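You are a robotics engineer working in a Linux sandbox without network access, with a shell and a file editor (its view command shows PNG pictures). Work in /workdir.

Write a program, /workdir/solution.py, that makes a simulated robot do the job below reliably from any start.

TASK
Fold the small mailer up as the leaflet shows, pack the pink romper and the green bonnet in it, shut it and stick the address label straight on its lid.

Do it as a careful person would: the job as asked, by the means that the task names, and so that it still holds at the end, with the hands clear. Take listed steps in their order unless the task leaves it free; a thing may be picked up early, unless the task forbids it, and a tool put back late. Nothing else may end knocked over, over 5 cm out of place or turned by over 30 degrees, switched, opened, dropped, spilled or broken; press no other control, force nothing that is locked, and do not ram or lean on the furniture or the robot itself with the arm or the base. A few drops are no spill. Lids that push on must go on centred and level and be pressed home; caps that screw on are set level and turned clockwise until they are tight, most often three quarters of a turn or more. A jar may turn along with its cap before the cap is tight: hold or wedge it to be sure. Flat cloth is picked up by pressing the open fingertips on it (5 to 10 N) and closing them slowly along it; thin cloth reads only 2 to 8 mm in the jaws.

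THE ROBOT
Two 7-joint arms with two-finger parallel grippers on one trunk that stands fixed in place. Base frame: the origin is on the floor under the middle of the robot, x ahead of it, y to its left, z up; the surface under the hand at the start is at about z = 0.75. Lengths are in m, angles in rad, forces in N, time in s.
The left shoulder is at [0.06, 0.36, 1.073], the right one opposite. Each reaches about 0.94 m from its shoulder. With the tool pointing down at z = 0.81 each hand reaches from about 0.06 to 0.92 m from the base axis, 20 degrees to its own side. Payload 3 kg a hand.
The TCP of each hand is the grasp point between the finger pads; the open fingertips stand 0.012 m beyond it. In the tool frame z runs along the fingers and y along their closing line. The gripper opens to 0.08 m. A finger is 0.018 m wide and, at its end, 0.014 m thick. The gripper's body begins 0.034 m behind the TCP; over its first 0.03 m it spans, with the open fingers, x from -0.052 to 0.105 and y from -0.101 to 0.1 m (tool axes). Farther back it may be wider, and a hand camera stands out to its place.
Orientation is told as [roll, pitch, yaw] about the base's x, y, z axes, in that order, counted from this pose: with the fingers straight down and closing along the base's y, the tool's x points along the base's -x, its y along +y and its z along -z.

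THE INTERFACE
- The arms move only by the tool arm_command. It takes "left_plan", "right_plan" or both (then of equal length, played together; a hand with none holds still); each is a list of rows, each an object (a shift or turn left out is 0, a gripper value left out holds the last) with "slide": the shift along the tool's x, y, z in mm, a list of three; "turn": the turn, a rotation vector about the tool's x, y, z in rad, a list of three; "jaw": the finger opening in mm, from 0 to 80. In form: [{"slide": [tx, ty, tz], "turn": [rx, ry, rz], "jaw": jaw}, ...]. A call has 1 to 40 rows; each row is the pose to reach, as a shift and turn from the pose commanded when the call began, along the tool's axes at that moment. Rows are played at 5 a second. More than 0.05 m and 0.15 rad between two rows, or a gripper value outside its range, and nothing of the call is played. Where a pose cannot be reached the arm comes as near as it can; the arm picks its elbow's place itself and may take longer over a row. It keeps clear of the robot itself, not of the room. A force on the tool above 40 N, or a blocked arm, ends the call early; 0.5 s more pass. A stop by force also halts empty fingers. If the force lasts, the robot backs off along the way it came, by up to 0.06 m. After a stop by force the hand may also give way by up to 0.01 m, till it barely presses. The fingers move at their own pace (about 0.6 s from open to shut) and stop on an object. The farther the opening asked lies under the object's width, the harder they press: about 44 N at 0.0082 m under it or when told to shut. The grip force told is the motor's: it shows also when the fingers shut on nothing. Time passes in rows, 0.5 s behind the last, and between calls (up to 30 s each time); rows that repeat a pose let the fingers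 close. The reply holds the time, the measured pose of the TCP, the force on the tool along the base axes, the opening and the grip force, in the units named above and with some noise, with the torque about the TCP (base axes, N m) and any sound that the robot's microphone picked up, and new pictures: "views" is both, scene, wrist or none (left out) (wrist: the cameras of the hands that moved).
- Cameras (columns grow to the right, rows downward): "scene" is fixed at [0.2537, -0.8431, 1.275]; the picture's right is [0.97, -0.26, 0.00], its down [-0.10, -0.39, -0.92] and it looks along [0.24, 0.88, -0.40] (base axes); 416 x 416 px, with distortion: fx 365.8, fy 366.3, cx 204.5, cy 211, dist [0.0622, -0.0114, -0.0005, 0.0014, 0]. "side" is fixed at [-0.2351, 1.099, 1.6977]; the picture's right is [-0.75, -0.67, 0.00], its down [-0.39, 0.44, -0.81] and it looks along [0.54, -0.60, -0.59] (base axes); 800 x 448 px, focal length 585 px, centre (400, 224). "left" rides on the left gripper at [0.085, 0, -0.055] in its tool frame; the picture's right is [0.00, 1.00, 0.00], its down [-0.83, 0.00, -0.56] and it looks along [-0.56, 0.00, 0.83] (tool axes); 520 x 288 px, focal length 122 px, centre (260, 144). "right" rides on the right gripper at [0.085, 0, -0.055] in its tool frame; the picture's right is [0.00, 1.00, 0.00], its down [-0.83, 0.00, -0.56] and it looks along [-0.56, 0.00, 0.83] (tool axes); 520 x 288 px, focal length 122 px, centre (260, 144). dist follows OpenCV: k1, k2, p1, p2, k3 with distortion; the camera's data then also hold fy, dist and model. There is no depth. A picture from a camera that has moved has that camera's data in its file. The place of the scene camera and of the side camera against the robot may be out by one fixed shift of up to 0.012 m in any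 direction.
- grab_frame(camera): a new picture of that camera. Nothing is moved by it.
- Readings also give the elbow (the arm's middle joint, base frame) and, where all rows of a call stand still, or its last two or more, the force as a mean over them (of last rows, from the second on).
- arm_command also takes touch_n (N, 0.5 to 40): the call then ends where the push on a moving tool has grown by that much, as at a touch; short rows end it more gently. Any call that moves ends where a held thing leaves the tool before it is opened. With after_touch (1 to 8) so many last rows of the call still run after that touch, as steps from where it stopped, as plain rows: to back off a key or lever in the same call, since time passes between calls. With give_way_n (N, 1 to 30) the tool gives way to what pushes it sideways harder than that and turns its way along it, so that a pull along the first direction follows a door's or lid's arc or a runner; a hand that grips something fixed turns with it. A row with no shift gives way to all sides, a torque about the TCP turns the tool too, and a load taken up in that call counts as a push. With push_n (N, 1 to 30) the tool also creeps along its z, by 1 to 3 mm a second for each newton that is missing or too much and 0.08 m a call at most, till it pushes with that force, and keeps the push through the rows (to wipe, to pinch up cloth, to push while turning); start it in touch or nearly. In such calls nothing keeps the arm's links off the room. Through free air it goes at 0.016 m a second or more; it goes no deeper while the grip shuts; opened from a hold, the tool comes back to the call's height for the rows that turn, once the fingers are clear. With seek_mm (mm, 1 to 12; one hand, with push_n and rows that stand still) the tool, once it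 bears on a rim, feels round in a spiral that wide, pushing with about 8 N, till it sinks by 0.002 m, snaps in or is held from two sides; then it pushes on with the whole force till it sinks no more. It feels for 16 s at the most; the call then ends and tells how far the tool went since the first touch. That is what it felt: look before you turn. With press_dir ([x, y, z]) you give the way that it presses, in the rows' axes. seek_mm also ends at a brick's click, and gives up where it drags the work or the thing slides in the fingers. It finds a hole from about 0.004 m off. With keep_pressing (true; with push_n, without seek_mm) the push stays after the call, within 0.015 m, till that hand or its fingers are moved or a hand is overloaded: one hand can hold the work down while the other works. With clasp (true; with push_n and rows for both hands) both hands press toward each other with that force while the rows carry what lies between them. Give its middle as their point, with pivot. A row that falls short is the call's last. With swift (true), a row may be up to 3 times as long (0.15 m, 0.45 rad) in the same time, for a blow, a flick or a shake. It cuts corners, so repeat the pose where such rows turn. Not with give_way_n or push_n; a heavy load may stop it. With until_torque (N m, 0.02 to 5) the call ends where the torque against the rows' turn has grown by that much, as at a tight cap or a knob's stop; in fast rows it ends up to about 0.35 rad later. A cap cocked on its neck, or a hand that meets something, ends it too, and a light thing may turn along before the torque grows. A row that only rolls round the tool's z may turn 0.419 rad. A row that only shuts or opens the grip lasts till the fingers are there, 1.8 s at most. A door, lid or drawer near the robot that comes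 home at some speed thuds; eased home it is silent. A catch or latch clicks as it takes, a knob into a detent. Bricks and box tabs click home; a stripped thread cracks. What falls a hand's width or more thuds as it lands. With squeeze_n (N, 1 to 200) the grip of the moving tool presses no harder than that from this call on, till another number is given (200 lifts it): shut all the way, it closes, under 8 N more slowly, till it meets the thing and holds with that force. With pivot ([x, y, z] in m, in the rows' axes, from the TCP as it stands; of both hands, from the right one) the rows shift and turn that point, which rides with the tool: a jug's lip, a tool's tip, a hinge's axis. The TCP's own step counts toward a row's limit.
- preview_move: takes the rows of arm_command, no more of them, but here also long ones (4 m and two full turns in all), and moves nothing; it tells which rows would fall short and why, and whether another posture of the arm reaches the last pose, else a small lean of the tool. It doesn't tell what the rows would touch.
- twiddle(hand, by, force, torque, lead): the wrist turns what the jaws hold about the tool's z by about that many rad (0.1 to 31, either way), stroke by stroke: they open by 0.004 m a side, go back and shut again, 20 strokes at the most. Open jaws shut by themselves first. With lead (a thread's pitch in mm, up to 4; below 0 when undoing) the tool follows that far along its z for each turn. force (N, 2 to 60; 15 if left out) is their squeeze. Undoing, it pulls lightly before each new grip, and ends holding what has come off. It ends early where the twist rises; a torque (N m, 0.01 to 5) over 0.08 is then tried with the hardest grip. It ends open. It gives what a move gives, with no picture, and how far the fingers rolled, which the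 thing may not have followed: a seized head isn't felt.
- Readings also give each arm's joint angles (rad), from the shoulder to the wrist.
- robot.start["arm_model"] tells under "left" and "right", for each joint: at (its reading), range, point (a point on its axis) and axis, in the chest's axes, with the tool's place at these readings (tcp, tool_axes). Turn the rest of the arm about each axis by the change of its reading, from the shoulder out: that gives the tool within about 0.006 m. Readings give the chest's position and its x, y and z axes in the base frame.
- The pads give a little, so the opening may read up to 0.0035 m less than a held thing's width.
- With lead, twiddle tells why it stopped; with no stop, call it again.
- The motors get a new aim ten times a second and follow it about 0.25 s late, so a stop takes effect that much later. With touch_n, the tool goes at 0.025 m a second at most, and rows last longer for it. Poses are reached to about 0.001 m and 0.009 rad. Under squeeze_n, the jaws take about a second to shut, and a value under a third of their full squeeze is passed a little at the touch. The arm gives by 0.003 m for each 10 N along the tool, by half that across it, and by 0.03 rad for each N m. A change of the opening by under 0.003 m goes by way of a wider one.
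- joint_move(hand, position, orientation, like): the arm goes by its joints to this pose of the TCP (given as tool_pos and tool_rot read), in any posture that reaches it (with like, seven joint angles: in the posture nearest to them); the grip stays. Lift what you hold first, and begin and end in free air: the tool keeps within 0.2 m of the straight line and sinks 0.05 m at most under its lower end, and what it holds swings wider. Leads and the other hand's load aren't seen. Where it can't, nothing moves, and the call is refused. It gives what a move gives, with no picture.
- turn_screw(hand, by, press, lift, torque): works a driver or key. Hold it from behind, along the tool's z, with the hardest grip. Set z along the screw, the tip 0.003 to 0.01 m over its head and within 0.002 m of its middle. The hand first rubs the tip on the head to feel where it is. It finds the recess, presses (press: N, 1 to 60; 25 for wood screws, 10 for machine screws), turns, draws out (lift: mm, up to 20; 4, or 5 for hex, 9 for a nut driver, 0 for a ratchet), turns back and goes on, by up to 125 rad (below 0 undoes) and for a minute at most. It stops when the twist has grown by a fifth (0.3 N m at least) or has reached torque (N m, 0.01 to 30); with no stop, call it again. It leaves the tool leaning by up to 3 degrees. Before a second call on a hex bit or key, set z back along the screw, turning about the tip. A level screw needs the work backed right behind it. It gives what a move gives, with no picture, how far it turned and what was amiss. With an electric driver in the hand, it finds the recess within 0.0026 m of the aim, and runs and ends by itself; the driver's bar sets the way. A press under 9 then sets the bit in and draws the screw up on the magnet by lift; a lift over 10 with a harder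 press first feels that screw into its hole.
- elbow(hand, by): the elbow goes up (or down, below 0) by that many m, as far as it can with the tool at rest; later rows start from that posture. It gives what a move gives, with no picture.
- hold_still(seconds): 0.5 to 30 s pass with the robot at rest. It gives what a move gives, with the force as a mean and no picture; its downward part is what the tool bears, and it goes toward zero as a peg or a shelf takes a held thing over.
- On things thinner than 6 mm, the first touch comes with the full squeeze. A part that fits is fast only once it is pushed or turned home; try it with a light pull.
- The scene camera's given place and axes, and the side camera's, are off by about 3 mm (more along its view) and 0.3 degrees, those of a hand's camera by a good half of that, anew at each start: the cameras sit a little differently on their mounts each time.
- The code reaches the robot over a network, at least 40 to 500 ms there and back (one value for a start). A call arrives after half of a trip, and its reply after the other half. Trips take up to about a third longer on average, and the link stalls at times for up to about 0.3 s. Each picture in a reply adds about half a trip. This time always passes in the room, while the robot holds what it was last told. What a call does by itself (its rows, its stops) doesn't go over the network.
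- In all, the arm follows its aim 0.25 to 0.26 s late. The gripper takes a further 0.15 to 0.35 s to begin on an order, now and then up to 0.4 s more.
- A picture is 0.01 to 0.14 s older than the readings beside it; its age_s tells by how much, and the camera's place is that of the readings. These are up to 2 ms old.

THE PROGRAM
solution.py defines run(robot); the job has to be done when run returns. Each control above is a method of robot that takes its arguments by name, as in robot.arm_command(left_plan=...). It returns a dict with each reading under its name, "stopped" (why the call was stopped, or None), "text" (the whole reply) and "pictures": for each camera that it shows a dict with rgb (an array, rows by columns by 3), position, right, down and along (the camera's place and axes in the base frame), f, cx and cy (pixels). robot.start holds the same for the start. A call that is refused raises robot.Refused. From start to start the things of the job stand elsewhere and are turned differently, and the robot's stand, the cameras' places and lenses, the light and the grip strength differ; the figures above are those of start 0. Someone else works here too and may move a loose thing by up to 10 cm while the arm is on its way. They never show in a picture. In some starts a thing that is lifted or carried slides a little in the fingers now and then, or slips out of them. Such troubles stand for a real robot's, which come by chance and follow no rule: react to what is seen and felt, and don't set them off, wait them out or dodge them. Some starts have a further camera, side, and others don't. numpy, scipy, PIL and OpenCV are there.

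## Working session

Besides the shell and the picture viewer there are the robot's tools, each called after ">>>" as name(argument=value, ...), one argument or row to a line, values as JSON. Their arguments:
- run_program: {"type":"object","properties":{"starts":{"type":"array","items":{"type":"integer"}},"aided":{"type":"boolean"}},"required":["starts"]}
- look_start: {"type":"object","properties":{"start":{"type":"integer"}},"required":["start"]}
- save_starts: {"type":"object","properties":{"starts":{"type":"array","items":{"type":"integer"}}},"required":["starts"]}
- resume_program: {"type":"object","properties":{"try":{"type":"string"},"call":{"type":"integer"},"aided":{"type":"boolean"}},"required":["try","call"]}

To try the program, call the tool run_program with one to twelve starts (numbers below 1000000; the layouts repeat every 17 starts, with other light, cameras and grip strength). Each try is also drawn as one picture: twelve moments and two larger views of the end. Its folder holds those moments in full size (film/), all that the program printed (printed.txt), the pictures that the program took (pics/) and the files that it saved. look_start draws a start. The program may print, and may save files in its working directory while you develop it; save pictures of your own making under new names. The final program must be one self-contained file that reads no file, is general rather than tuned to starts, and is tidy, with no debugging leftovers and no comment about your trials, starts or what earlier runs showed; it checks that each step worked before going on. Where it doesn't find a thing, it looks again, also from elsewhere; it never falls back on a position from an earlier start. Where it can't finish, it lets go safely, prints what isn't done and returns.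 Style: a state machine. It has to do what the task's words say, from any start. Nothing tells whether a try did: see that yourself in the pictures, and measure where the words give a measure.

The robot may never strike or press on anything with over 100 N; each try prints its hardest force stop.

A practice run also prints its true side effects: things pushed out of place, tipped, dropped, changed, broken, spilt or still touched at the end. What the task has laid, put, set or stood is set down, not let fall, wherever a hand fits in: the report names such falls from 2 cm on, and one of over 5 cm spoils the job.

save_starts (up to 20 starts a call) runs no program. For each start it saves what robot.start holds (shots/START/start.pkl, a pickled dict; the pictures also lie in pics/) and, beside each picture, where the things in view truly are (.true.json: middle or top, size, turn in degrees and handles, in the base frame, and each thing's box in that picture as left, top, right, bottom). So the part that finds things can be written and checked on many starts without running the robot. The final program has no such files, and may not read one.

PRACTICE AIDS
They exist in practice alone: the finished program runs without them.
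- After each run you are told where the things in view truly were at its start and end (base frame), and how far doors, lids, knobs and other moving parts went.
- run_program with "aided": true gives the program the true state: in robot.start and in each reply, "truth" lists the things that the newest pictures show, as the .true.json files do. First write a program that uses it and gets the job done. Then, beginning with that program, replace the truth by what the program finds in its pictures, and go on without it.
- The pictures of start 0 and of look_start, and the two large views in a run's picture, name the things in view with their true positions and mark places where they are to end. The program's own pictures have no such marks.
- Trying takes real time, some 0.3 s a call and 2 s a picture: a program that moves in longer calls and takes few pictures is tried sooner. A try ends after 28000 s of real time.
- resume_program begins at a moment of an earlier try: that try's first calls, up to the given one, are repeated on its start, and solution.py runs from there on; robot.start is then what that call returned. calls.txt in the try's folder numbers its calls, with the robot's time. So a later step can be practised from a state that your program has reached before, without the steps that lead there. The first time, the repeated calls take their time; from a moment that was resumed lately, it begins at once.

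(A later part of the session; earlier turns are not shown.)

```bash
cd /workdir && cat src/a_geometry.py src/b_arms.py src/c_views.py
```

```text
"""Fold the small mailer, pack the romper and the bonnet, shut it and stick the address label on its lid.

Lengths are in mm and angles in degrees, except where the robot's own interface is called.
Every path is written for the left hand, in the frame of the thing that it works on, and is mirrored for the right.
"""
import math
import re
from collections import Counter
from contextlib import suppress
from functools import partial
from typing import NamedTuple, Optional

import cv2
import numpy as np
from scipy.spatial.transform import Rotation

# ---------------------------------------------------------------------------------------------------- geometry

LEFT, RIGHT = 1, -1
SIDE = {LEFT: 'left', RIGHT: 'right'}
TABLE = 750.0
DOWN = np.diag([-1.0, 1.0, -1.0])
FINGERTIP = (0, 0, 12)


def sin(angle):
    return math.sin(math.radians(angle))


def cos(angle):
    return math.cos(math.radians(angle))


def heading(x, y):
    return math.degrees(math.atan2(y, x))


def rot(axis, angle):
    if isinstance(axis, str):
        axis = np.eye(3)['xyz'.index(axis)]
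    return Rotation.from_rotvec(np.asarray(axis, float) * math.radians(angle)).as_matrix()


def attitude(yaw=0.0, lean=0.0, tilt=0.0):
    """Tool axes of a hand that points down. Its top leans toward the robot and tilts toward its own side."""
    return rot('x', -tilt) @ rot('y', -lean) @ rot('z', yaw) @ DOWN


class Pose(NamedTuple):
    """A pose of a hand. With no jaw opening, the last one is kept."""
    tcp: np.ndarray
    axes: np.ndarray
    jaw: Optional[float] = None

    def shifted(self, x=0.0, y=0.0, z=0.0):
        return self._replace(tcp=self.tcp + (x, y, z))

    def opened(self, jaw):
        return self._replace(jaw=jaw)

    def turned(self, turn, centre):
        return Pose(centre + turn @ (self.tcp - centre), turn @ self.axes, self.jaw)

    def point(self, tip=FINGERTIP):
        return self.tcp + self.axes @ tip


def tip_at(point, axes, jaw=None, tip=FINGERTIP):
    """The pose that puts the tool's point `tip` at `point`."""
    return Pose(np.asarray(point, float) - axes @ tip, axes, jaw)


def against(point, normal, axes, jaw=0.0, finger=0):
    """The pose that sets the leading corner of the shut fingertips, or of one finger (+1, -1), on a face."""
    across = (finger * (jaw / 2 + 1.3), finger * (jaw / 2 + 15)) if finger else (-15, 15)
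    corners = np.array([(x, y, 12.0) for x in (-9, 9) for y in across])
    height = corners @ axes.T @ normal
    share = np.exp((height.min() - height) / 2.5)
    share /= share.sum()
    return tip_at(point + np.asarray(normal) * (share @ height - height.min()), axes, jaw, share @ corners)


class Frame:
    """A level frame on the table, given in the robot's base frame."""

    def __init__(self, x=0.0, y=0.0, yaw=0.0):
        self.x, self.y, self.yaw = x, y, yaw

    @property
    def origin(self):
        return np.array([self.x, self.y, TABLE])

    @property
    def axes(self):
        return rot('z', self.yaw)

    def to_base(self, points):
        return self.origin + np.asarray(points, float) @ self.axes.T

    def from_base(self, points):
        return (np.asarray(points, float) - self.origin) @ self.axes

    def pose_to_base(self, side, pose):
        mirror = np.diag([1.0, side, 1.0])
        return Pose(self.to_base(mirror @ pose.tcp), self.axes @ mirror @ pose.axes @ mirror, pose.jaw)

    def pose_from_base(self, side, pose):
        mirror = np.diag([1.0, side, 1.0])
        return Pose(mirror @ self.from_base(pose.tcp), mirror @ self.axes.T @ pose.axes @ mirror, pose.jaw)


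# -------------------------------------------------------------------------------------------------- the mailer
# Its frame lies under the middle of its floor, with x toward the lid.

CARD = 2.5
HALF_DEPTH, HALF_WIDTH, WALL, LID, TUCK = 48.5, 103.3, 65.0, 93.5, 59.0
FRONT_EDGE = -HALF_DEPTH - WALL
BLANK_REACH = 238.5


def rectangle(x0, x1, y0, y1):
    return [(x0, y0), (x1, y0), (x1, y1), (x0, y1)]


def blank_panels():
    """name: (parent, a point on the hinge, outward direction, outline), all as the blank lies flat."""
    notch = [(-113.5, 10.5), (-106, 7.5), (-103, 0), (-106, -7.5), (-113.5, -10.5)]
    corner = [(246, 87), (256, 84.3), (263.3, 77), (266, 67)]
    ear = [(51.5, 100), (111, 100), (111, 119), (95.5, 144), (54.5, 144), (51.5, 140)]
    wing = [(115, 91.5), (200, 91.5), (181, 147.5), (156, 147.5), (141, 135.5), (128, 121), (119.5, 106.5)]
    panels = {
        'floor': (None, (0, 0), (1, 0), rectangle(-48.5, 48.5, -103.3, 103.3)),
        'front': ('floor', (-48.5, 0), (-1, 0), [(-48.5, -100), (-48.5, 100), (-113.5, 100), *notch, (-113.5, -100)]),
        'back': ('floor', (48.5, 0), (1, 0), rectangle(48.5, 113.5, -100, 100)),
        'lid': ('back', (113.5, 0), (1, 0), rectangle(113.5, 207, -91.5, 91.5)),
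        'tuck': ('lid', (207, 0), (1, 0), [(207, 87), *corner, *[(x, -y) for x, y in corner[::-1]], (207, -87)]),
    }
    for side, word in SIDE.items():
        for name, parent, hinge, outline in (
                ('front ear', 'front', 100, [(-x, y) for x, y in ear]),
                ('back ear', 'back', 100, ear),
                ('wing', 'lid', 91.5, wing),
                ('outer', 'floor', 103.3, rectangle(-49.5, 49.5, 103.3, 168.3)),
                ('top', word + ' outer', 168.3, rectangle(-45.5, 45.5, 168.3, 175.3)),
                ('inner', word + ' top', 175.3, [(-45.5, 175.3), (45.5, 175.3), (42.5, 238.5), (-42.5, 238.5)])):
            panels[f'{word} {name}'] = (parent, (0, side * hinge), (0, side), [(x, side * y) for x, y in outline])
    return panels


PANELS = blank_panels()


class Mailer(Frame):
    """Where the mailer is and how far each crease is folded. 'floor' is its rocking back about the back crease."""

    def __init__(self, x=0.0, y=0.0, yaw=0.0, folds=()):
        super().__init__(x, y, yaw)
        self.folds = {**dict.fromkeys(PANELS, 0.0), **dict(folds)}

    def copy(self):
        return Mailer(self.x, self.y, self.yaw, self.folds)

    def panel_places(self):
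        """name: (turn, shift), which carry a point of the flat blank to its place in the base frame."""
        places = {None: (self.axes, self.origin)}
        for name, (parent, hinge, outward, _) in PANELS.items():
            if parent is None:
                fold, hinge = rot('y', self.folds[name]), (HALF_DEPTH, 0)
            else:
                fold = rot((outward[1], -outward[0], 0), self.folds[name])
            pivot = np.array([*hinge, CARD / 2])
            turn, shift = places[parent]
            places[name] = (turn @ fold, turn @ (pivot - fold @ pivot) + shift)
        del places[None]
        return places
# ---------------------------------------------------------------------------------------------------- the arms

HOME = Pose(np.array([520.0, 220.0, 270.0]), attitude())
HOME_JOINTS = [0.15, 0.05, 0.15, 2.25, 0.0, 0.85, 0.3]
BASE = Frame()


class Trouble(Exception):
    """A step did not go as it should."""


class Arms:
    """Moves the hands along poses given in `frame`, and reads what they feel."""

    def __init__(self, robot):
        self.robot, self.reply, self.frame = robot, robot.start, BASE
        self.aims = {side: self.measured(side)._replace(jaw=min(80.0, self.width(side))) for side in SIDE}
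        self.pressing, self.heard = set(), set()

    def reading(self, side, name):
        return np.array(self.reply[f'{SIDE[side]}_{name}'], float)

    def measured(self, side):
        axes = Rotation.from_euler('xyz', self.reading(side, 'tool_rot')).as_matrix() @ DOWN
        return Pose(self.reading(side, 'tool_pos') * 1000, axes)

    def resync(self, side):
        self.aims[side] = self.measured(side).opened(self.aims[side].jaw)

    def aimed(self, side):
        return self.frame.pose_from_base(side, self.aims[side])

    def actual(self, side):
        return self.frame.pose_from_base(side, self.measured(side))

    def width(self, side):
        return float(self.reading(side, 'width')) * 1000

    def force(self, side):
        return self.reading(side, 'wrist_force') @ self.frame.axes * (1, side, 1)

    def downward(self, side):
        return (-self.aims[side].axes[2]).tolist()

    def rows(self, side, poses, step, turn):
        """The path through poses of the base frame, cut into rows that are short enough."""
        last, rows = self.aims[side], []
        for pose in poses:
            jaw = last.jaw if pose.jaw is None else pose.jaw
            shift, spin = pose.tcp - last.tcp, Rotation.from_matrix(last.axes.T @ pose.axes).as_rotvec()
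            count = math.ceil(max(1, np.linalg.norm(shift) / step, math.degrees(np.linalg.norm(spin)) / turn) - 1e-3)
            for k in np.arange(1, count + 1) / count:
                rows.append(Pose(last.tcp + shift * k, last.axes @ Rotation.from_rotvec(spin * k).as_matrix(), jaw))
            last = pose.opened(jaw)
        return rows

    def plans(self, paths):
        plans = {}
        for side, rows in paths.items():
            tcp, axes, jaw = self.aims[side]
            held = all(row.jaw == jaw > 0 for row in rows) and abs(self.width(side) - jaw) < 3
            plans[SIDE[side] + '_plan'] = [
                {'slide': ((row.tcp - tcp) @ axes).round(3).tolist(),
                 'turn': Rotation.from_matrix(axes.T @ row.axes).as_rotvec().round(5).tolist(),
                 **({} if held else {'jaw': float(np.clip(row.jaw, 0, 80))})} for row in rows]
        return plans

    def play(self, paths, **options):
        """One call. Tells how it ended: None, 'touch', or 'slip' where the robot missed a thing in its jaws."""
        try:
            self.reply = self.robot.arm_command(**self.plans(paths), **options)
        except self.robot.Refused as refusal:
            raise Trouble(f'a move was refused: {refusal}') from None
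        self.pressing -= set(paths)
        if 'click' in self.reply['text']:
            self.heard.add('click')
        self.aims.update({side: rows[-1] for side, rows in paths.items()})
        stop, short = self.reply['stopped'], 'out of reach' in self.reply['text']
        for side in SIDE:
            if stop or short or (side in paths and 'push_n' in options):
                self.resync(side)
        if short:
            raise Trouble('a hand could not reach its place')
        if not stop:
            return None
        if 'as much as was asked' in stop:
            return 'touch'
        if 'left the tool' in stop:
            return 'slip'
        raise Trouble(stop)

    def move_both(self, paths, step=45.0, turn=8.0, settle=0, **options):
        """Plays a path for each hand named, then `settle` rows at rest. Tells whether a touch ended it."""
        paths = {side: [self.frame.pose_to_base(side, pose) for pose in poses] or [self.aims[side]]
                 for side, poses in paths.items()}
        others = {side: [self.aims[side]] for side in SIDE if side not in paths and side not in self.pressing}
        slips = 0
        while any(paths.values()):
            paths = {side: self.rows(side, poses, step, turn) for side, poses in paths.items()}
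            count, settle = max(map(len, paths.values())) + settle, 0
            paths = {side: rows + rows[-1:] * (count - len(rows)) for side, rows in paths.items()}
            ending, done = self.play({side: rows[:40] for side, rows in paths.items()}, **options), 40
            if ending == 'touch':
                return True
            if ending == 'slip':
                slips += 1
                if slips > 5:
                    raise Trouble('the grip keeps giving way')
                row = re.search(r'row (\d+)', self.reply['stopped'])
                done = min(int(row[1]) if row else 40, count) - 1
                if others:
                    self.play(others)
            paths = {side: rows[done:] for side, rows in paths.items()}
        return False

    def move(self, side, *poses, **how):
        return self.move_both({side: poses}, **how)

    def shift(self, side, *shifts, **how):
        here = self.aimed(side)
        return self.move(side, *[here.shifted(*shift) for shift in shifts], **how)

    def jaws(self, side, *openings, **how):
        here = self.aimed(side)
        return self.move(side, *[here.opened(jaw) for jaw in openings], **how)

    def pin(self, side, force):
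        """Presses straight down, and goes on pressing until this hand is moved again."""
        self.move(side, settle=4, push_n=force, keep_pressing=True, press_dir=self.downward(side))
        self.pressing.add(side)
        if self.force(side)[2] < force / 2:
            raise Trouble(f'the {SIDE[side]} hand found nothing to press on')

    def unpin(self, side):
        self.shift(side, (0, 0, 16), settle=2)
        self.resync(side)

    def withdraw(self, side):
        """Wherever a hand is: frees the card in its jaws, draws it back along its fingers and lifts it."""
        self.resync(side)
        if self.aims[side].jaw < 1.5 < self.width(side):
            self.jaws(side, self.width(side) + 22, settle=2, squeeze_n=200)
        here = self.aimed(side)
        back = here._replace(tcp=here.point((0, 0, -45)))
        if here.tcp[2] < 240:
            self.move(side, back, back.shifted(z=max(0.0, 240 - back.tcp[2])), step=20, squeeze_n=200)

    def wait(self, seconds):
        self.reply = self.robot.hold_still(seconds=seconds)

    def reaches(self, side, poses):
        rows = [self.frame.pose_to_base(side, pose.opened(40)) for pose in poses]
        return 'fall short' not in self.robot.preview_move(**self.plans({side: rows}))['text']

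    def home(self, side, pose=HOME):
        """Brings an arm that is in free air to a pose of the base frame, with its elbow up."""
        tcp, axes, _ = BASE.pose_to_base(side, pose)
        try:
            self.reply = self.robot.joint_move(
                hand=SIDE[side], position=(tcp / 1000).round(4).tolist(), like=HOME_JOINTS,
                orientation=Rotation.from_matrix(axes @ DOWN).as_euler('xyz').round(4).tolist())
        except self.robot.Refused as refusal:
            raise Trouble(f'a move was refused: {refusal}') from None
        self.pressing.discard(side)
        self.resync(side)
        if self.reply['stopped']:
            raise Trouble(self.reply['stopped'])
# ---------------------------------------------------------------------------------------------------- pictures

CARD_REDNESS = 0.2      # log(R/G) of the card above that of the table
TABLE_DEPTH = 560.0     # from the table's front edge to the stacked cartons, which are brown like the mailer


def sample(image, pixels):
    pixels = (np.asarray(pixels) - 0.5).astype(np.float32)
    return cv2.remap(image, pixels[..., 0], pixels[..., 1], cv2.INTER_LINEAR)


def paint(mask, pixels, value=1):
    if len(pixels) > 2:
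        cv2.fillPoly(mask, [((np.clip(pixels, -3e4, 3e4) - 0.5) * 16).astype(np.int32)], value, shift=4)


def hand_parts(jaw):
    """Corner points of the palm and the fingers' parts in the tool's frame, a little oversize."""
    def block(depth, *levels):
        return np.array([(x, y, z) for x in (-depth, depth) for z, *across in levels for y in across], float)
    parts = [block(23, (-33, -104, 104), (-50, -104, 104))]
    for inner in (jaw / 2, -jaw / 2 - 1e-3):
        out = math.copysign(1, inner)
        parts.append(block(11, (13, inner - out, inner + 16 * out), (-6, inner - out, inner + 17 * out)))
        parts.append(block(12, (-5, inner + out, inner + 17 * out), (-24, inner + 9 * out, inner + 29 * out),
                           (-36, inner + 4 * out, inner + 29 * out)))
    return parts


class View:
    """A picture, the camera that took it, and which of its pixels show card and which the table."""

    def __init__(self, camera, picture, mount, hands=(), table_edge=None):
        self.camera, self.mount = camera, mount
        self.position = np.array(picture['position'], float) * 1000
        self.axes = np.array([picture['right'], picture['down'], picture['along']], float)
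        self.focus = np.array([picture['f'], picture.get('fy', picture['f'])], float)
        self.centre = np.array([picture['cx'], picture['cy']], float)
        self.distortion = np.array(picture.get('dist', np.zeros(5)), float)
        self.rgb = np.asarray(picture['rgb'], np.float32)
        self.shape = self.rgb.shape[:2]
        self.clear = self.clear_of(hands)
        self.classify(table_edge)

    def placed(self, mount=None):
        """The camera's place and axes, corrected by how it sits on its mount (a shift and a turn)."""
        mount = self.mount if mount is None else mount
        return self.position + mount[:3] @ self.axes, Rotation.from_rotvec(np.radians(mount[3:])).as_matrix() @ self.axes

    def project(self, points, mount=None):
        """Pixels of points in the base frame; nan for those behind the camera."""
        position, axes = self.placed(mount)
        local = (np.asarray(points, float) - position) @ axes.T
        flat = local[..., :2] / np.where(local[..., 2:] > 8, local[..., 2:], np.nan)
        if self.distortion.any():
            k1, k2, p1, p2, k3 = self.distortion
            x, y = flat[..., 0], flat[..., 1]
            r2 = np.minimum(x * x + y * y, 1.5)
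            gain = 1 + r2 * (k1 + r2 * (k2 + r2 * k3))
            flat = np.stack([x * gain + 2 * p1 * x * y + p2 * (r2 + 2 * x * x),
                             y * gain + 2 * p2 * x * y + p1 * (r2 + 2 * y * y)], -1)
        return self.centre + self.focus * flat

    def clear_of(self, hands):
        """The pixels that the given hands (poses in the base frame) leave free."""
        clear = np.ones(self.shape, np.uint8)
        for hand in hands:
            for part in hand_parts(hand.jaw):
                pixels = self.project(hand.tcp + part @ hand.axes.T)
                if np.isfinite(pixels).all():
                    paint(clear, cv2.convexHull(pixels.astype(np.float32))[:, 0], 0)
        if self.camera in SIDE.values():
            clear[-self.shape[0] // 7:] = 0
        return clear.astype(bool)

    def within(self, table_edge):
        """The pixels that look at the table's plane short of the cartons."""
        rows, columns = np.indices(self.shape)
        flat = (np.stack([columns, rows], -1) + 0.5 - self.centre) / self.focus
        rays = np.dstack([flat, np.ones(self.shape)]) @ self.axes
        reach = (TABLE - self.position[2]) / np.minimum(rays[..., 2], -1e-3)
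        x, y = (self.position[k] + reach * rays[..., k] for k in (0, 1))
        near, far = (100, 1000) if table_edge is None else (table_edge.x - 90, table_edge.x + TABLE_DEPTH)
        return (rays[..., 2] < 0) & (near < x) & (x < far) & (abs(y) < 750)

    def classify(self, table_edge):
        soft = cv2.GaussianBlur(self.rgb, (0, 0), 0.7) + 8
        red, self.blue = np.log(soft[..., 0] / soft[..., 1]), np.log(soft[..., 2] / soft[..., 1])
        usable = self.clear & self.within(table_edge) & (soft[..., 1] > 26)
        olive = usable & (red + 0.35 * self.blue < -0.1) & (self.blue < -0.33)
        self.red = red - (np.median(red[olive]) if olive.sum() > 200 else 0.0)
        self.table = usable & (abs(self.red) < 0.07) & (self.blue < -0.25)
        self.card = usable & (abs(self.red - CARD_REDNESS - 0.03) < 0.13) & (abs(self.blue + 0.4) < 0.24)
        self.evidence = self.card.astype(np.float32) - self.table
        self.table_brightness = np.median(self.rgb[self.table][:, 1]) if self.table.any() else 0.0

    def plan(self, image, frame, half_size, height=0.0, cell=2.0):
        """The image as seen from straight above on a level plane. Rows run along x and columns along y."""
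        x, y = (np.arange(-half, half + cell / 2, cell) for half in half_size)
        points = np.stack(np.broadcast_arrays(x[:, None], y[None, :], height), -1)
        return sample(np.asarray(image, np.float32), np.nan_to_num(self.project(frame.to_base(points)), nan=-9))


def find_table_edge(views, beside):
    """A frame on the table's front edge, level with the place `beside`, its x pointing into the table."""
    frame, half, cell = Frame(400, beside.y), (300, 280), 1.0
    points = []
    for view in views:
        table = view.plan(view.table, frame, half, cell=cell)[:, ::8] > 0.5
        clear = view.plan(view.clear, frame, half, cell=cell)[:, ::8] > 0.5
        for k in range(table.shape[1]):
            runs = np.flatnonzero(np.convolve(table[:, k], np.ones(8), 'valid') == 8)
            if len(runs) and runs[0] > 15 and clear[runs[0] - 15:runs[0], k].all():
                points.append((frame.x - half[0] + (runs[0] - 0.5) * cell, k * 8 * cell - half[1]))
    if len(points) < 30:
        return None
    x, y = np.array(points).T
    lines = [(slope, x[k] - slope * y[k]) for slope in np.linspace(-0.2, 0.2, 41) for k in range(0, len(x), 5)]
    slope, at = max(lines, key=lambda line: np.sum(abs(x - line[0] * y - line[1]) < 2.5))
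    on_edge = abs(x - slope * y - at) < 3
    if on_edge.sum() < 25:
        return None
    slope, at = np.polyfit(y[on_edge], x[on_edge], 1)
    return Frame(at, beside.y, -heading(1, slope))
```

```bash
cd /workdir && cat src/d_fit.py src/e_things.py src/f_eyes.py src/g_paths.py
```

```text
# ------------------------------------------------------------------------------ fitting the mailer to pictures

def along_outline(outline, spacing=5.0):
    """Points round a panel's outline, on its lower and upper face, and the outline's direction at each."""
    corners = np.array(outline, float)
    points, directions = [], []
    for start, end in zip(corners, np.roll(corners, -1, 0)):
        length = np.linalg.norm(end - start)
        for share in np.linspace(0, 1, math.ceil(length / spacing), endpoint=False):
            points.append(start + share * (end - start))
            directions.append((end - start) / length * (share > 0))
    flat = np.zeros((len(points), 1))
    return np.array([np.hstack([points, flat]), np.hstack([points, flat + CARD]), np.hstack([directions, flat])])


OUTLINES = {name: along_outline(panel[3]) for name, panel in PANELS.items()}
OUTLINE_ENDS = np.cumsum([outline.shape[1] for outline in OUTLINES.values()])
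PLACE = ('x', 'y', 'yaw')


def outline_points(mailer):
    """The lower points, the upper points and the directions of all outlines, in the base frame."""
    places = mailer.panel_places()
    return np.hstack([outline @ places[name][0].T + np.outer((1, 1, 0), places[name][1])[:, None]
                      for name, outline in OUTLINES.items()])


def varied(mailer, names, changes):
    mailer = mailer.copy()
    for name, change in zip(names, changes):
        if name in PLACE:
            setattr(mailer, name, getattr(mailer, name) + change)
        else:
            mailer.folds[name] += change
    return mailer


def silhouette(view, points):
    mask = np.zeros(view.shape, np.uint8)
    for face in view.project(points[:2]):
        for pixels in np.split(face, OUTLINE_ENDS[:-1]):
            paint(mask, pixels[np.isfinite(pixels[:, 0])])
    return mask


def overlap(mailer, views):
    """Card less table within the silhouettes, as a share of all the card in view."""
    points = outline_points(mailer)
    covered = sum(float(view.evidence[silhouette(view, points) > 0].sum()) for view in views)
    return covered / max(500.0, sum(float(view.card.sum()) for view in views))


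def mismatch(mailer, views):
    """Table well inside the silhouettes and card well outside, as a share of all the card in view."""
    points, wrong, card = outline_points(mailer), 0, 0
    for view in views:
        mask, brush = silhouette(view, points), np.ones((5, 5), np.uint8)
        around = cv2.dilate(mask, np.ones((41, 41), np.uint8)) > cv2.dilate(mask, brush)
        wrong += np.sum(view.table & (cv2.erode(mask, brush) > 0)) + np.sum(view.card & around)
        card += np.sum(view.card & (mask > 0))
    return wrong / card if card > 500 else 1.0


def search(mailer, views, spreads):
    """Shifts and folds the mailer, in ever smaller steps, till it covers the card in the pictures best."""
    names, scale = list(spreads), np.array(list(spreads.values()), float)

    def worth(changes):
        return overlap(varied(mailer, names, changes * scale), views) - 0.001 * changes @ changes

    best = np.zeros(len(names))
    top = worth(best)
    for step in (1.0, 0.5, 0.25, 0.12, 0.06):
        for _ in range(5):
            before = top
            for way in np.vstack([np.eye(len(names)), -np.eye(len(names))]):
                value = worth(best + step * way)
                if value > top:
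                    best, top = best + step * way, value
            if top == before:
                break
    return varied(mailer, names, best * scale)


def edge_matches(view, points, reach):
    """Where the silhouette's edges are in the picture: face and number of each point, its pixel and normal."""
    lower, upper, ahead = view.project(np.stack([points[0], points[1], points[0] + points[2]]))
    along = ahead - lower
    length = np.linalg.norm(along, axis=1)
    with np.errstate(invalid='ignore'):
        chosen = np.flatnonzero((length > 0.12) & np.isfinite(upper[:, 0]) & (abs(lower - view.centre) < view.centre).all(1))
    if not len(chosen):
        return chosen, chosen, np.zeros((0, 2)), np.zeros((0, 2))
    normal = along[chosen, ::-1] * (1, -1) / length[chosen, None]
    chosen, normal = np.tile(chosen, 2), np.vstack([normal, -normal])
    face = (np.sum((upper - lower)[chosen] * normal, 1) > 0).astype(int)
    pixel = np.stack([lower, upper])[face, chosen]

    def across(image, start, offsets):
        return sample(image, start[:, None] + np.asarray(offsets)[..., None] * normal[:, None])

    inside = across(silhouette(view, points).astype(np.float32), pixel, [-3, 1.5, 3, 4.5])
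    offsets = np.arange(-reach - 4, reach + 5)
    card, table = (across(mask.astype(np.float32), pixel, offsets) for mask in (view.card, view.table))
    count = 2 * reach + 1
    steps = np.minimum(card[:, :count] + card[:, 1:count + 1] + card[:, 2:count + 2],
                       table[:, 6:count + 6] + table[:, 7:count + 7] + table[:, 8:]) / 3
    good = (inside[:, 0] > 0.9) & (inside[:, 1:].max(1) < 0.3) & (steps.max(1) > 0.85)
    weight = np.where(steps > 0.85, np.exp(-(offsets[4:-4] / reach) ** 2), 1e-9)
    found = pixel + normal * ((weight @ offsets[4:-4]) / weight.sum(1))[:, None]
    for _ in range(2):
        colours = across(view.rgb, found, np.arange(-3.5, 3.6, 0.5))
        inner, outer = colours[:, :3].mean(1), colours[:, -3:].mean(1)
        contrast = np.sum((inner - outer) ** 2, 1) + 1e-6
        share = np.einsum('nkc,nc->nk', colours[:, 3:-3] - outer[:, None], inner - outer) / contrast[:, None]
        found = found + normal * np.clip((share.sum(1) - 4.5) * 0.5, -1.5, 1.5)[:, None]
    shaded = outer[:, 1] < 0.65 * view.table_brightness
    good &= (contrast > 15 ** 2) & ~shaded
    return face[good], chosen[good], found[good], normal[good]


def fit_edges(mailer, views, spreads, mount_spreads=None):
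    """Least squares on the silhouette's edges. With mount_spreads, the cameras' mounts are corrected too.

    Returns the mailer and how uncertain each fitted number still is."""
    names, cameras = list(spreads), sorted(mount_spreads or ())
    scale = np.concatenate([list(spreads.values()), *[mount_spreads[camera] for camera in cameras]])
    mounts = {view.camera: view.mount for view in views}
    changes = np.zeros(len(scale))
    for reach in (9, 6, 4, 3, 2):
        now = varied(mailer, names, changes)
        points = outline_points(now)
        nudged = [outline_points(varied(now, [name], [0.1])) for name in names]
        normal_matrix, pull = np.diag(scale ** -2.0), -changes / scale ** 2
        for view in views:
            face, chosen, found, normal = edge_matches(view, points, reach)
            pixel = view.project(points[face, chosen])
            slopes = np.zeros((len(scale), len(chosen), 2))
            for k, moved in enumerate(nudged):
                slopes[k] = view.project(moved[face, chosen]) - pixel
            if view.camera in cameras:
                first = len(names) + 6 * cameras.index(view.camera)
                for k in range(6):
                    slopes[first + k] = view.project(points[face, chosen], view.mount + 0.1 * np.eye(6)[k]) - pixel
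            slopes = np.nan_to_num(np.sum(slopes * normal, -1) / 0.1)
            error = np.sum((found - pixel) * normal, 1)
            weight = 0.5 / (1 + (3 * error / reach) ** 2)
            normal_matrix += slopes * weight @ slopes.T
            pull += slopes * weight @ error
        step = np.linalg.solve(normal_matrix, pull)
        changes += step
        for k, camera in enumerate(cameras):
            mounts[camera] += step[len(names) + 6 * k:][:6]
    doubt = np.sqrt(np.diag(np.linalg.inv(normal_matrix)))
    return varied(mailer, names, changes), dict(zip(names, doubt))
# ------------------------------------------------------------------------ finding the garments and the label

GARMENT_SIZE, GARMENT_HEIGHT = (53.0, 148.0), 10.0
LABEL_SIZE = (80.0, 60.0)


class Plane(NamedTuple):
    """A frame of any slope."""
    origin: np.ndarray
    axes: np.ndarray

    def to_base(self, points):
        return self.origin + np.asarray(points, float) @ self.axes.T


def best_rectangle(image, cell, size, candidates, band):
    """Of the candidates (x, y, yaw from the plan's middle), the one that is brightest against what lies round it.

    Returns it and its contrast. The plan is nan where it is hidden."""
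    along, depth = np.meshgrid(np.linspace(-0.42, 0.42, 9), band * np.array([0.3, 0.65, 1.0]))
    probes = []
    for axis, way in ((0, 1), (0, -1), (1, 1), (1, -1)):
        for inward in (1, -1):
            probe = np.stack([way * (size[axis] / 2 - inward * depth), along * size[1 - axis]], -1).reshape(-1, 2)
            probes.append(probe[:, ::-1] if axis else probe)
    probes, best = np.array(probes) / cell, (None, -np.inf)
    middle, limit = (np.array(image.shape) - 1) / 2, np.array(image.shape) - 1
    xs, ys, yaws = candidates
    places = np.stack(np.meshgrid(xs, ys, indexing='ij'), -1).reshape(-1, 2)
    for yaw in yaws:
        cells = np.rint(middle + places[:, None, None] / cell + probes @ rot('z', yaw)[:2, :2].T).astype(int)
        cells = np.clip(cells, 0, limit)
        values = image[cells[..., 0], cells[..., 1]]
        steps = values[:, ::2] - values[:, 1::2]
        sides = np.nansum(steps, -1) / np.maximum(np.isfinite(steps).sum(-1), 14)
        contrast = (sides.mean(1) + np.sort(sides, 1)[:, :2].mean(1)) / 2
        if contrast.max() > best[1]:
            best = ((*places[contrast.argmax()], yaw), float(contrast.max()))
    return best


def around(centre, spans, steps):
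    return [middle + np.arange(-span, span + step / 2, step) for middle, span, step in zip(centre, spans, steps)]


def visible_plan(view, image, frame, half_size, height, cell):
    seen = view.plan(view.clear, frame, half_size, height, cell) > 0.9
    return np.where(seen, view.plan(image, frame, half_size, height, cell), np.nan)


def garment_colour(view, colour):
    if colour == 'pink':
        return view.clear & (view.red > 0.14) & (view.blue > -0.1) & (view.rgb.max(2) > 45)
    return view.clear & (view.red < -0.14) & (view.blue + 0.25 * view.red < -0.07) & (view.rgb.max(2) > 45)


def find_garment(view, colour, near, span):
    """The frame of the bagged garment within `span` of the frame `near`, its y along the bag, or None."""
    cell, half = 2.0, (span + 90, span + 90)
    colours = garment_colour(view, colour)
    patch = (view.plan(colours, near, half, GARMENT_HEIGHT, cell) > 0.5).astype(np.uint8)
    count, labels = cv2.connectedComponents(cv2.morphologyEx(patch, cv2.MORPH_CLOSE, np.ones((5, 5), np.uint8)))
    found = []
    for k in range(1, count):
        points = np.argwhere(labels == k) * cell - half
        if not 1200 < len(points) * cell ** 2 < 8000:
            continue
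        lengthwise = np.linalg.eigh(np.cov(points.T))[1][:, 1]
        x, y, _ = near.to_base((*points.mean(0), 0))
        guess, size = Frame(x, y, near.yaw + heading(*lengthwise) - 90), (80, 130)
        blue = visible_plan(view, view.blue, guess, size, GARMENT_HEIGHT, 1.0)
        table = view.plan(view.table, guess, size, GARMENT_HEIGHT, 1.0) > 0.5
        if table.sum() < 3000:
            continue
        bag = np.clip((blue - np.nanmedian(blue[table])) / 0.3, 0, 1)
        bag += 0.5 * view.plan(colours, guess, size, GARMENT_HEIGHT, 1.0)
        (x, y, yaw), contrast = best_rectangle(bag, 1.0, GARMENT_SIZE, around((0, 0, 0), (14, 36, 20), (2, 2, 2)), 14)
        found.append((contrast, Frame(*guess.to_base((x, y, 0))[:2], guess.yaw + yaw)))
    contrast, garment = max(found, key=lambda pair: pair[0], default=(0, None))
    return garment if contrast > 0.35 else None


def find_label(view, plane, span, turn, height=0.0):
    """The label's x, y and yaw in a plane, within `span` and `turn` of its middle, or None."""
    whiteness = np.log(view.rgb.min(2) + 10)
    half = (span + 65, span + 65)
    rough, contrast = best_rectangle(visible_plan(view, whiteness, plane, half, height, 1.0), 1.0, LABEL_SIZE,
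                                     around((0, 0, 0), (span, span, turn), (3, 3, 4)), 7)
    if contrast < 0.2:
        return None
    image = visible_plan(view, view.rgb.min(2), plane, half, height, 0.4)
    return best_rectangle(image, 0.4, LABEL_SIZE, around(rough, (3.2, 3.2, 4), (0.4, 0.4, 0.5)), 3.5)[0]


def find_left_end(views, x, y):
    """The y at which the free table ends, at `x` and to the left of a blank that lies at `y`."""
    frame, half, cell = Frame(x, y), (50, 420), 4.0
    free = np.max([view.plan(view.table | view.card, frame, half, cell=cell) for view in views], 0) > 0.5
    taken = np.flatnonzero(np.convolve(free.mean(0) < 0.7, np.ones(5), 'same') == 5) * cell - half[1]
    return y + float(taken[taken > BLANK_REACH].min(initial=half[1]))
# ---------------------------------------------------------------------------------------------------- the eyes

WRIST_MOUNT = np.array([1.7, 1.7, 1.7, 0.2, 0.2, 0.2])
MOUNT_SPREADS = {'left': WRIST_MOUNT, 'right': WRIST_MOUNT, 'scene': np.array([7, 7, 8, 0.3, 0.3, 0.3])}
ALL_CAMERAS = tuple(MOUNT_SPREADS)
SETTLED = {'x': 4.0, 'y': 4.0, 'yaw': 2.0}
MOVED = {'x': 50.0, 'y': 50.0, 'yaw': 12.0}
GOOD_MATCH = 0.03


class Eyes:
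    """Takes pictures and finds the things of the job in them."""

    def __init__(self, robot, arms):
        self.robot, self.arms = robot, arms
        self.mounts = {camera: np.zeros(6) for camera in ALL_CAMERAS}
        self.table_edge = None

    def views(self, *cameras):
        hands = [self.arms.measured(side).opened(self.arms.width(side)) for side in SIDE]
        return [View(camera, self.robot.grab_frame(camera=camera)['pictures'][camera], self.mounts[camera],
                     hands, self.table_edge) for camera in cameras]

    def blank(self, views):
        """The flat blank, wherever it lies, or None."""
        guesses = [Mailer(x, y) for x in range(300, 701, 100) for y in range(-200, 201, 100)]
        blank = search(max(guesses, key=lambda guess: overlap(guess, views)), views, MOVED)
        blank, _ = fit_edges(blank, views, MOVED)
        return blank if mismatch(blank, views) < GOOD_MATCH else None

    def calibrate(self, blank, views):
        """Learns how each camera sits on its mount from several views of the flat blank."""
        for mount in self.mounts.values():
            mount[:] = 0
        blank, _ = fit_edges(blank, views, MOVED, MOUNT_SPREADS)
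        if mismatch(blank, views) > GOOD_MATCH:
            raise Trouble('the views of the blank do not agree')
        return blank

    def mailer(self, expected, views, folds):
        """The mailer near where it is expected or, failing that, farther off. `folds` are the uncertain creases."""
        found = []
        for place in (SETTLED, MOVED):
            rough = search(expected, views, {**place, **folds})
            mailer, _ = fit_edges(rough, views, {**SETTLED, **folds})
            found.append((mismatch(mailer, views), mailer))
            if found[-1][0] < GOOD_MATCH:
                return mailer
        wrong, mailer = min(found, key=lambda pair: pair[0])
        if wrong > 3 * GOOD_MATCH:
            raise Trouble('the mailer does not look as it should')
        return mailer

    def garment(self, colour, near, span):
        """The garment's frame, turned so that its free end lies along +y, or None."""
        view, = self.views('left')
        garment = find_garment(view, colour, near, span)
        if garment is None:
            return None
        ends = [Frame(garment.x, garment.y, (garment.yaw + turn + 215) % 360 - 215) for turn in (0, 180)]
        return sorted(ends, key=lambda end: abs(end.yaw + 35))

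    def packed(self, colour, box):
        """How much of the garment's colour shows within the mailer's walls, in square mm."""
        view, = self.views('left')
        bag = view.clear & (view.blue > -0.15) & (view.rgb.max(2) > 45)
        tint = view.red > 0.08 if colour == 'pink' else view.red < -0.05
        return float(view.plan(bag & tint, box, (46, 94), 20).sum()) * 4

    def label(self, camera, near, span, turn, height):
        """The frame of a label that lies level, `height` above the table and within `span` and `turn` of `near`."""
        found = find_label(self.views(camera)[0], near, span, turn, height)
        return found and Frame(*near.to_base((*found[:2], 0))[:2], near.yaw + found[2])

    def held_label(self, camera, plane):
        """The label's x, y and yaw in the plane in which a hand holds it, or None."""
        return find_label(self.views(camera)[0], plane, 18, 24)
# ------------------------------------------------------------------------------- poses of a hand at the mailer

def lookout(x, y, z, jaw=0.0):
    """A pose from which the hand's camera looks straight down."""
    return tip_at((x, y, z), attitude(lean=-30), jaw)


def flap_hook(way, gap, z):
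    """Shut fingertips at the side flap's back edge (way 1) or front edge (way -1), `gap` short of it."""
    return against(np.array([way * (44.3 + gap), 200, z]), np.array([way, 0, 0]), attitude(yaw=60))


def floor_pin(x, z, lean):
    return tip_at((x, 45, z), attitude(lean=lean), 80, (-9, 0, 12))


def flap_pin(rocked):
    """Open fingertips on the side flap, which rocks with the floor about the back crease."""
    return tip_at((89 - 89 * cos(rocked), 200, CARD + 89 * sin(rocked)), attitude(-90, 0, 15), 66, (9, 0, 12))


def front_push(crease, angle, depth, radius=None):
    """One finger, `depth` above its end, on the card ahead of the crease at x = `crease`, raised by `angle`."""
    radius = radius or crease - FRONT_EDGE
    point = (crease - radius * cos(angle) - 1.25 * sin(angle), 105, 1.25 + radius * sin(angle) - 1.25 * cos(angle))
    return tip_at(point, attitude(lean=22), 80, (-9, 0, 12 - depth))


def front_nudge(x, z):
    """The open fingers' far corners at `x`: they push straight, one on either side of the middle."""
    return tip_at((x, 0, z), attitude(lean=15), 80, (-9, 0, 12))


def back_push(angle, depth, radius, y, lean=0.0):
    """Shut fingers, `depth` above their end, behind the lid and the tuck flap, raised by `angle` with the back wall."""
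    point = (HALF_DEPTH + radius * cos(angle) + 1.25 * sin(angle), y, 1.25 + radius * sin(angle) - 1.25 * cos(angle))
    lean = np.interp(angle, (35, 55, 92, 116), (lean, 0, 0, -12))
    return tip_at(point, attitude(0, lean, 15), 0, (9, 0, 12 - depth))


def wall_grip(angle, radius=38.0, y=70.0, tilt=10.0):
    """Fingers on either side of the front wall, their ends `radius` from its crease."""
    point = (-HALF_DEPTH - radius * cos(angle), y + (radius - 38) * sin(tilt) / cos(tilt), 1.25 + radius * sin(angle))
    return tip_at(point, rot('y', angle - 90) @ attitude(-90, 0, tilt))


def tuck_grip(angle, radius=197.0):
    """Fingers on either side of the tuck flap while it stands in line with the back wall."""
    return tip_at((HALF_DEPTH + radius * cos(angle), 60, 1.25 + radius * sin(angle)),
                  rot('y', 90 - angle) @ attitude(-90, 0, 10))


def ear_face(wall, wall_angle, radius, fold, out, gap=0.0):
    """A point off the outer face of an ear of the back wall (1) or front wall (-1), and the face's normal."""
    up = np.array([wall * cos(wall_angle), 0, sin(wall_angle)])
    inward, side = np.array([-wall * sin(wall_angle), 0, cos(wall_angle)]), np.array([0.0, 1.0, 0.0])
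    normal = side * sin(fold) - inward * cos(fold)
    hinge = (wall * HALF_DEPTH, 100, 1.25) + radius * up
    return hinge + out * (side * cos(fold) + inward * sin(fold)) + (1.25 + gap) * normal, normal


def front_ear_path(wall_angle):
    def finger(fold, out, corner, gap=0):
        return tip_at(ear_face(-1, wall_angle, 29, fold, out, gap)[0], attitude(lean=8), 0, (corner, -15, 12))
    return ([finger(0, 35, -9, gap) for gap in (14, 3)] + [finger(fold, 35, -9) for fold in (5, 15, 35, 55)]
            + [finger(75, 36, -9), finger(90, 42, -9)] + [finger(fold, 26, 9) for fold in (105, 120, 130)])


def back_ear_paths(wall_angle, give):
    """Two strokes: from the side, under the lid's wing, and then from above. The wall gives way to the push."""
    def low(fold, yields=0, out=36, gap=0):
        return against(*ear_face(1, wall_angle + yields * give, 36, fold, out, gap), attitude(83, 21, 55))

    def high(fold, yields=0, out=36, gap=0):
        return against(*ear_face(1, wall_angle + yields * give, 33, fold, out, gap), attitude(10, 22), 80, -1)
    return ([low(0, 0, 50, 14), low(0, 0, 36, 14), low(0, 0, 36, 4), low(4, 10), low(12, 17), low(30, 15),
             low(50, 12), low(70, 6), low(88)],
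            [high(45, 0, 56, 10), high(45, 0, 38, 8), high(55, 2), high(70, 4), high(90), high(105, -3),
             high(120, -5, 34), high(130, -7, 32), high(138, -8, 32)])


def scoop(y, z):
    return tip_at((0, y, z), attitude(90, 0, 38), 0, (9, 0, 12))


def under_flap(angle, yaw, tilt, radius, x):
    """Shut fingertips under the side flap, which is raised by `angle`."""
    gap = 1.25 + (9 * abs(sin(yaw)) + 15 * abs(cos(yaw))) * sin(min(90, angle + tilt))
    point = (x, HALF_WIDTH + radius * cos(angle) + gap * sin(angle), 1.25 + radius * sin(angle) - gap * cos(angle))
    return tip_at(point, attitude(yaw, 0, tilt), 0)


def roller(y, z, jaw):
    """The inner finger's pad at `y`; the other finger stays outside the side wall."""
    return tip_at((-12, y + jaw / 2, z), attitude(), jaw)


def edge_pin(x, z):
    return tip_at((x, 52, z), attitude(lean=5), 40)


def side_pin(z):
    """The far finger's end on the side wall, clear of the lid's wing. The other finger hangs free."""
    return tip_at((-16, 104.5, z), attitude(-90, -20, 22), 80, (-3.5, 54, 12))


class Lid:
    """Places on the lid and its flaps. `tip` is how far the lid has come down from upright."""

    def __init__(self, back_wall):
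        self.hinge = np.array([HALF_DEPTH + WALL * cos(back_wall), 0, 1.25 + WALL * sin(back_wall)])

    def point(self, tip, along, out=0.0):
        return self.hinge + (out * cos(tip) - along * sin(tip), 0, along * cos(tip) + out * sin(tip))

    def tuck_face(self, tip, fold, along, gap=0.0):
        normal = np.array([cos(tip + fold), 0, sin(tip + fold)])
        return self.point(tip, LID) + along * np.array([-normal[2], 0, normal[0]]) + (1.25 + gap) * normal, normal

    def tuck_push(self, fold, gap=0.0):
        return against(*self.tuck_face(0, fold, 46, gap), attitude()).shifted(y=30)

    def wing_push(self, fold, out=42.0, gap=0.0):
        normal = np.array([cos(fold), sin(fold), 0])
        point = self.point(0, 46) + (-out * sin(fold), 91.5 + out * cos(fold), 0) + (1.25 + gap) * normal
        return against(point, normal, attitude(83, 21, 55))

    def front_finger(self, tip, fold, lean, gap=0.0):
        """Astride the ridge between lid and tuck flap, with the front finger on the flap."""
        return tip_at(self.tuck_face(tip, fold, 31, gap)[0], attitude(-90, lean), 46, (0, -24.3, 12))

    def rear_finger(self, tip, lean, jaw, back=31.0, out=0.0):
        """Astride the ridge, with the rear finger on the lid, `back` from the ridge."""
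        return tip_at(self.point(tip, LID - back, 1.25 + out), attitude(-90, lean), jaw, (0, jaw / 2 + 1.3, 12))

    def pinch(self, tip, jaw):
        """Astride the ridge, with both fingers on the card: the opening sets the fold of the tuck flap."""
        return self.rear_finger(tip, tip - math.degrees(math.asin(jaw / 66.4)), jaw)


def garment_pinch(z):
    """In the garment's frame: the open fingers on its axis, one on the garment and one past its far end."""
    return tip_at((0, 48, z), attitude(), 78)


def label_pinch(point, slope, jaw, skew, depth=0.0):
    """The hand at the label's side edge. The point is on the lower finger's pad, `depth` from its end."""
    return tip_at(point, attitude(0, skew, 90 - slope), jaw, (0, jaw / 2, 12 - depth))
```

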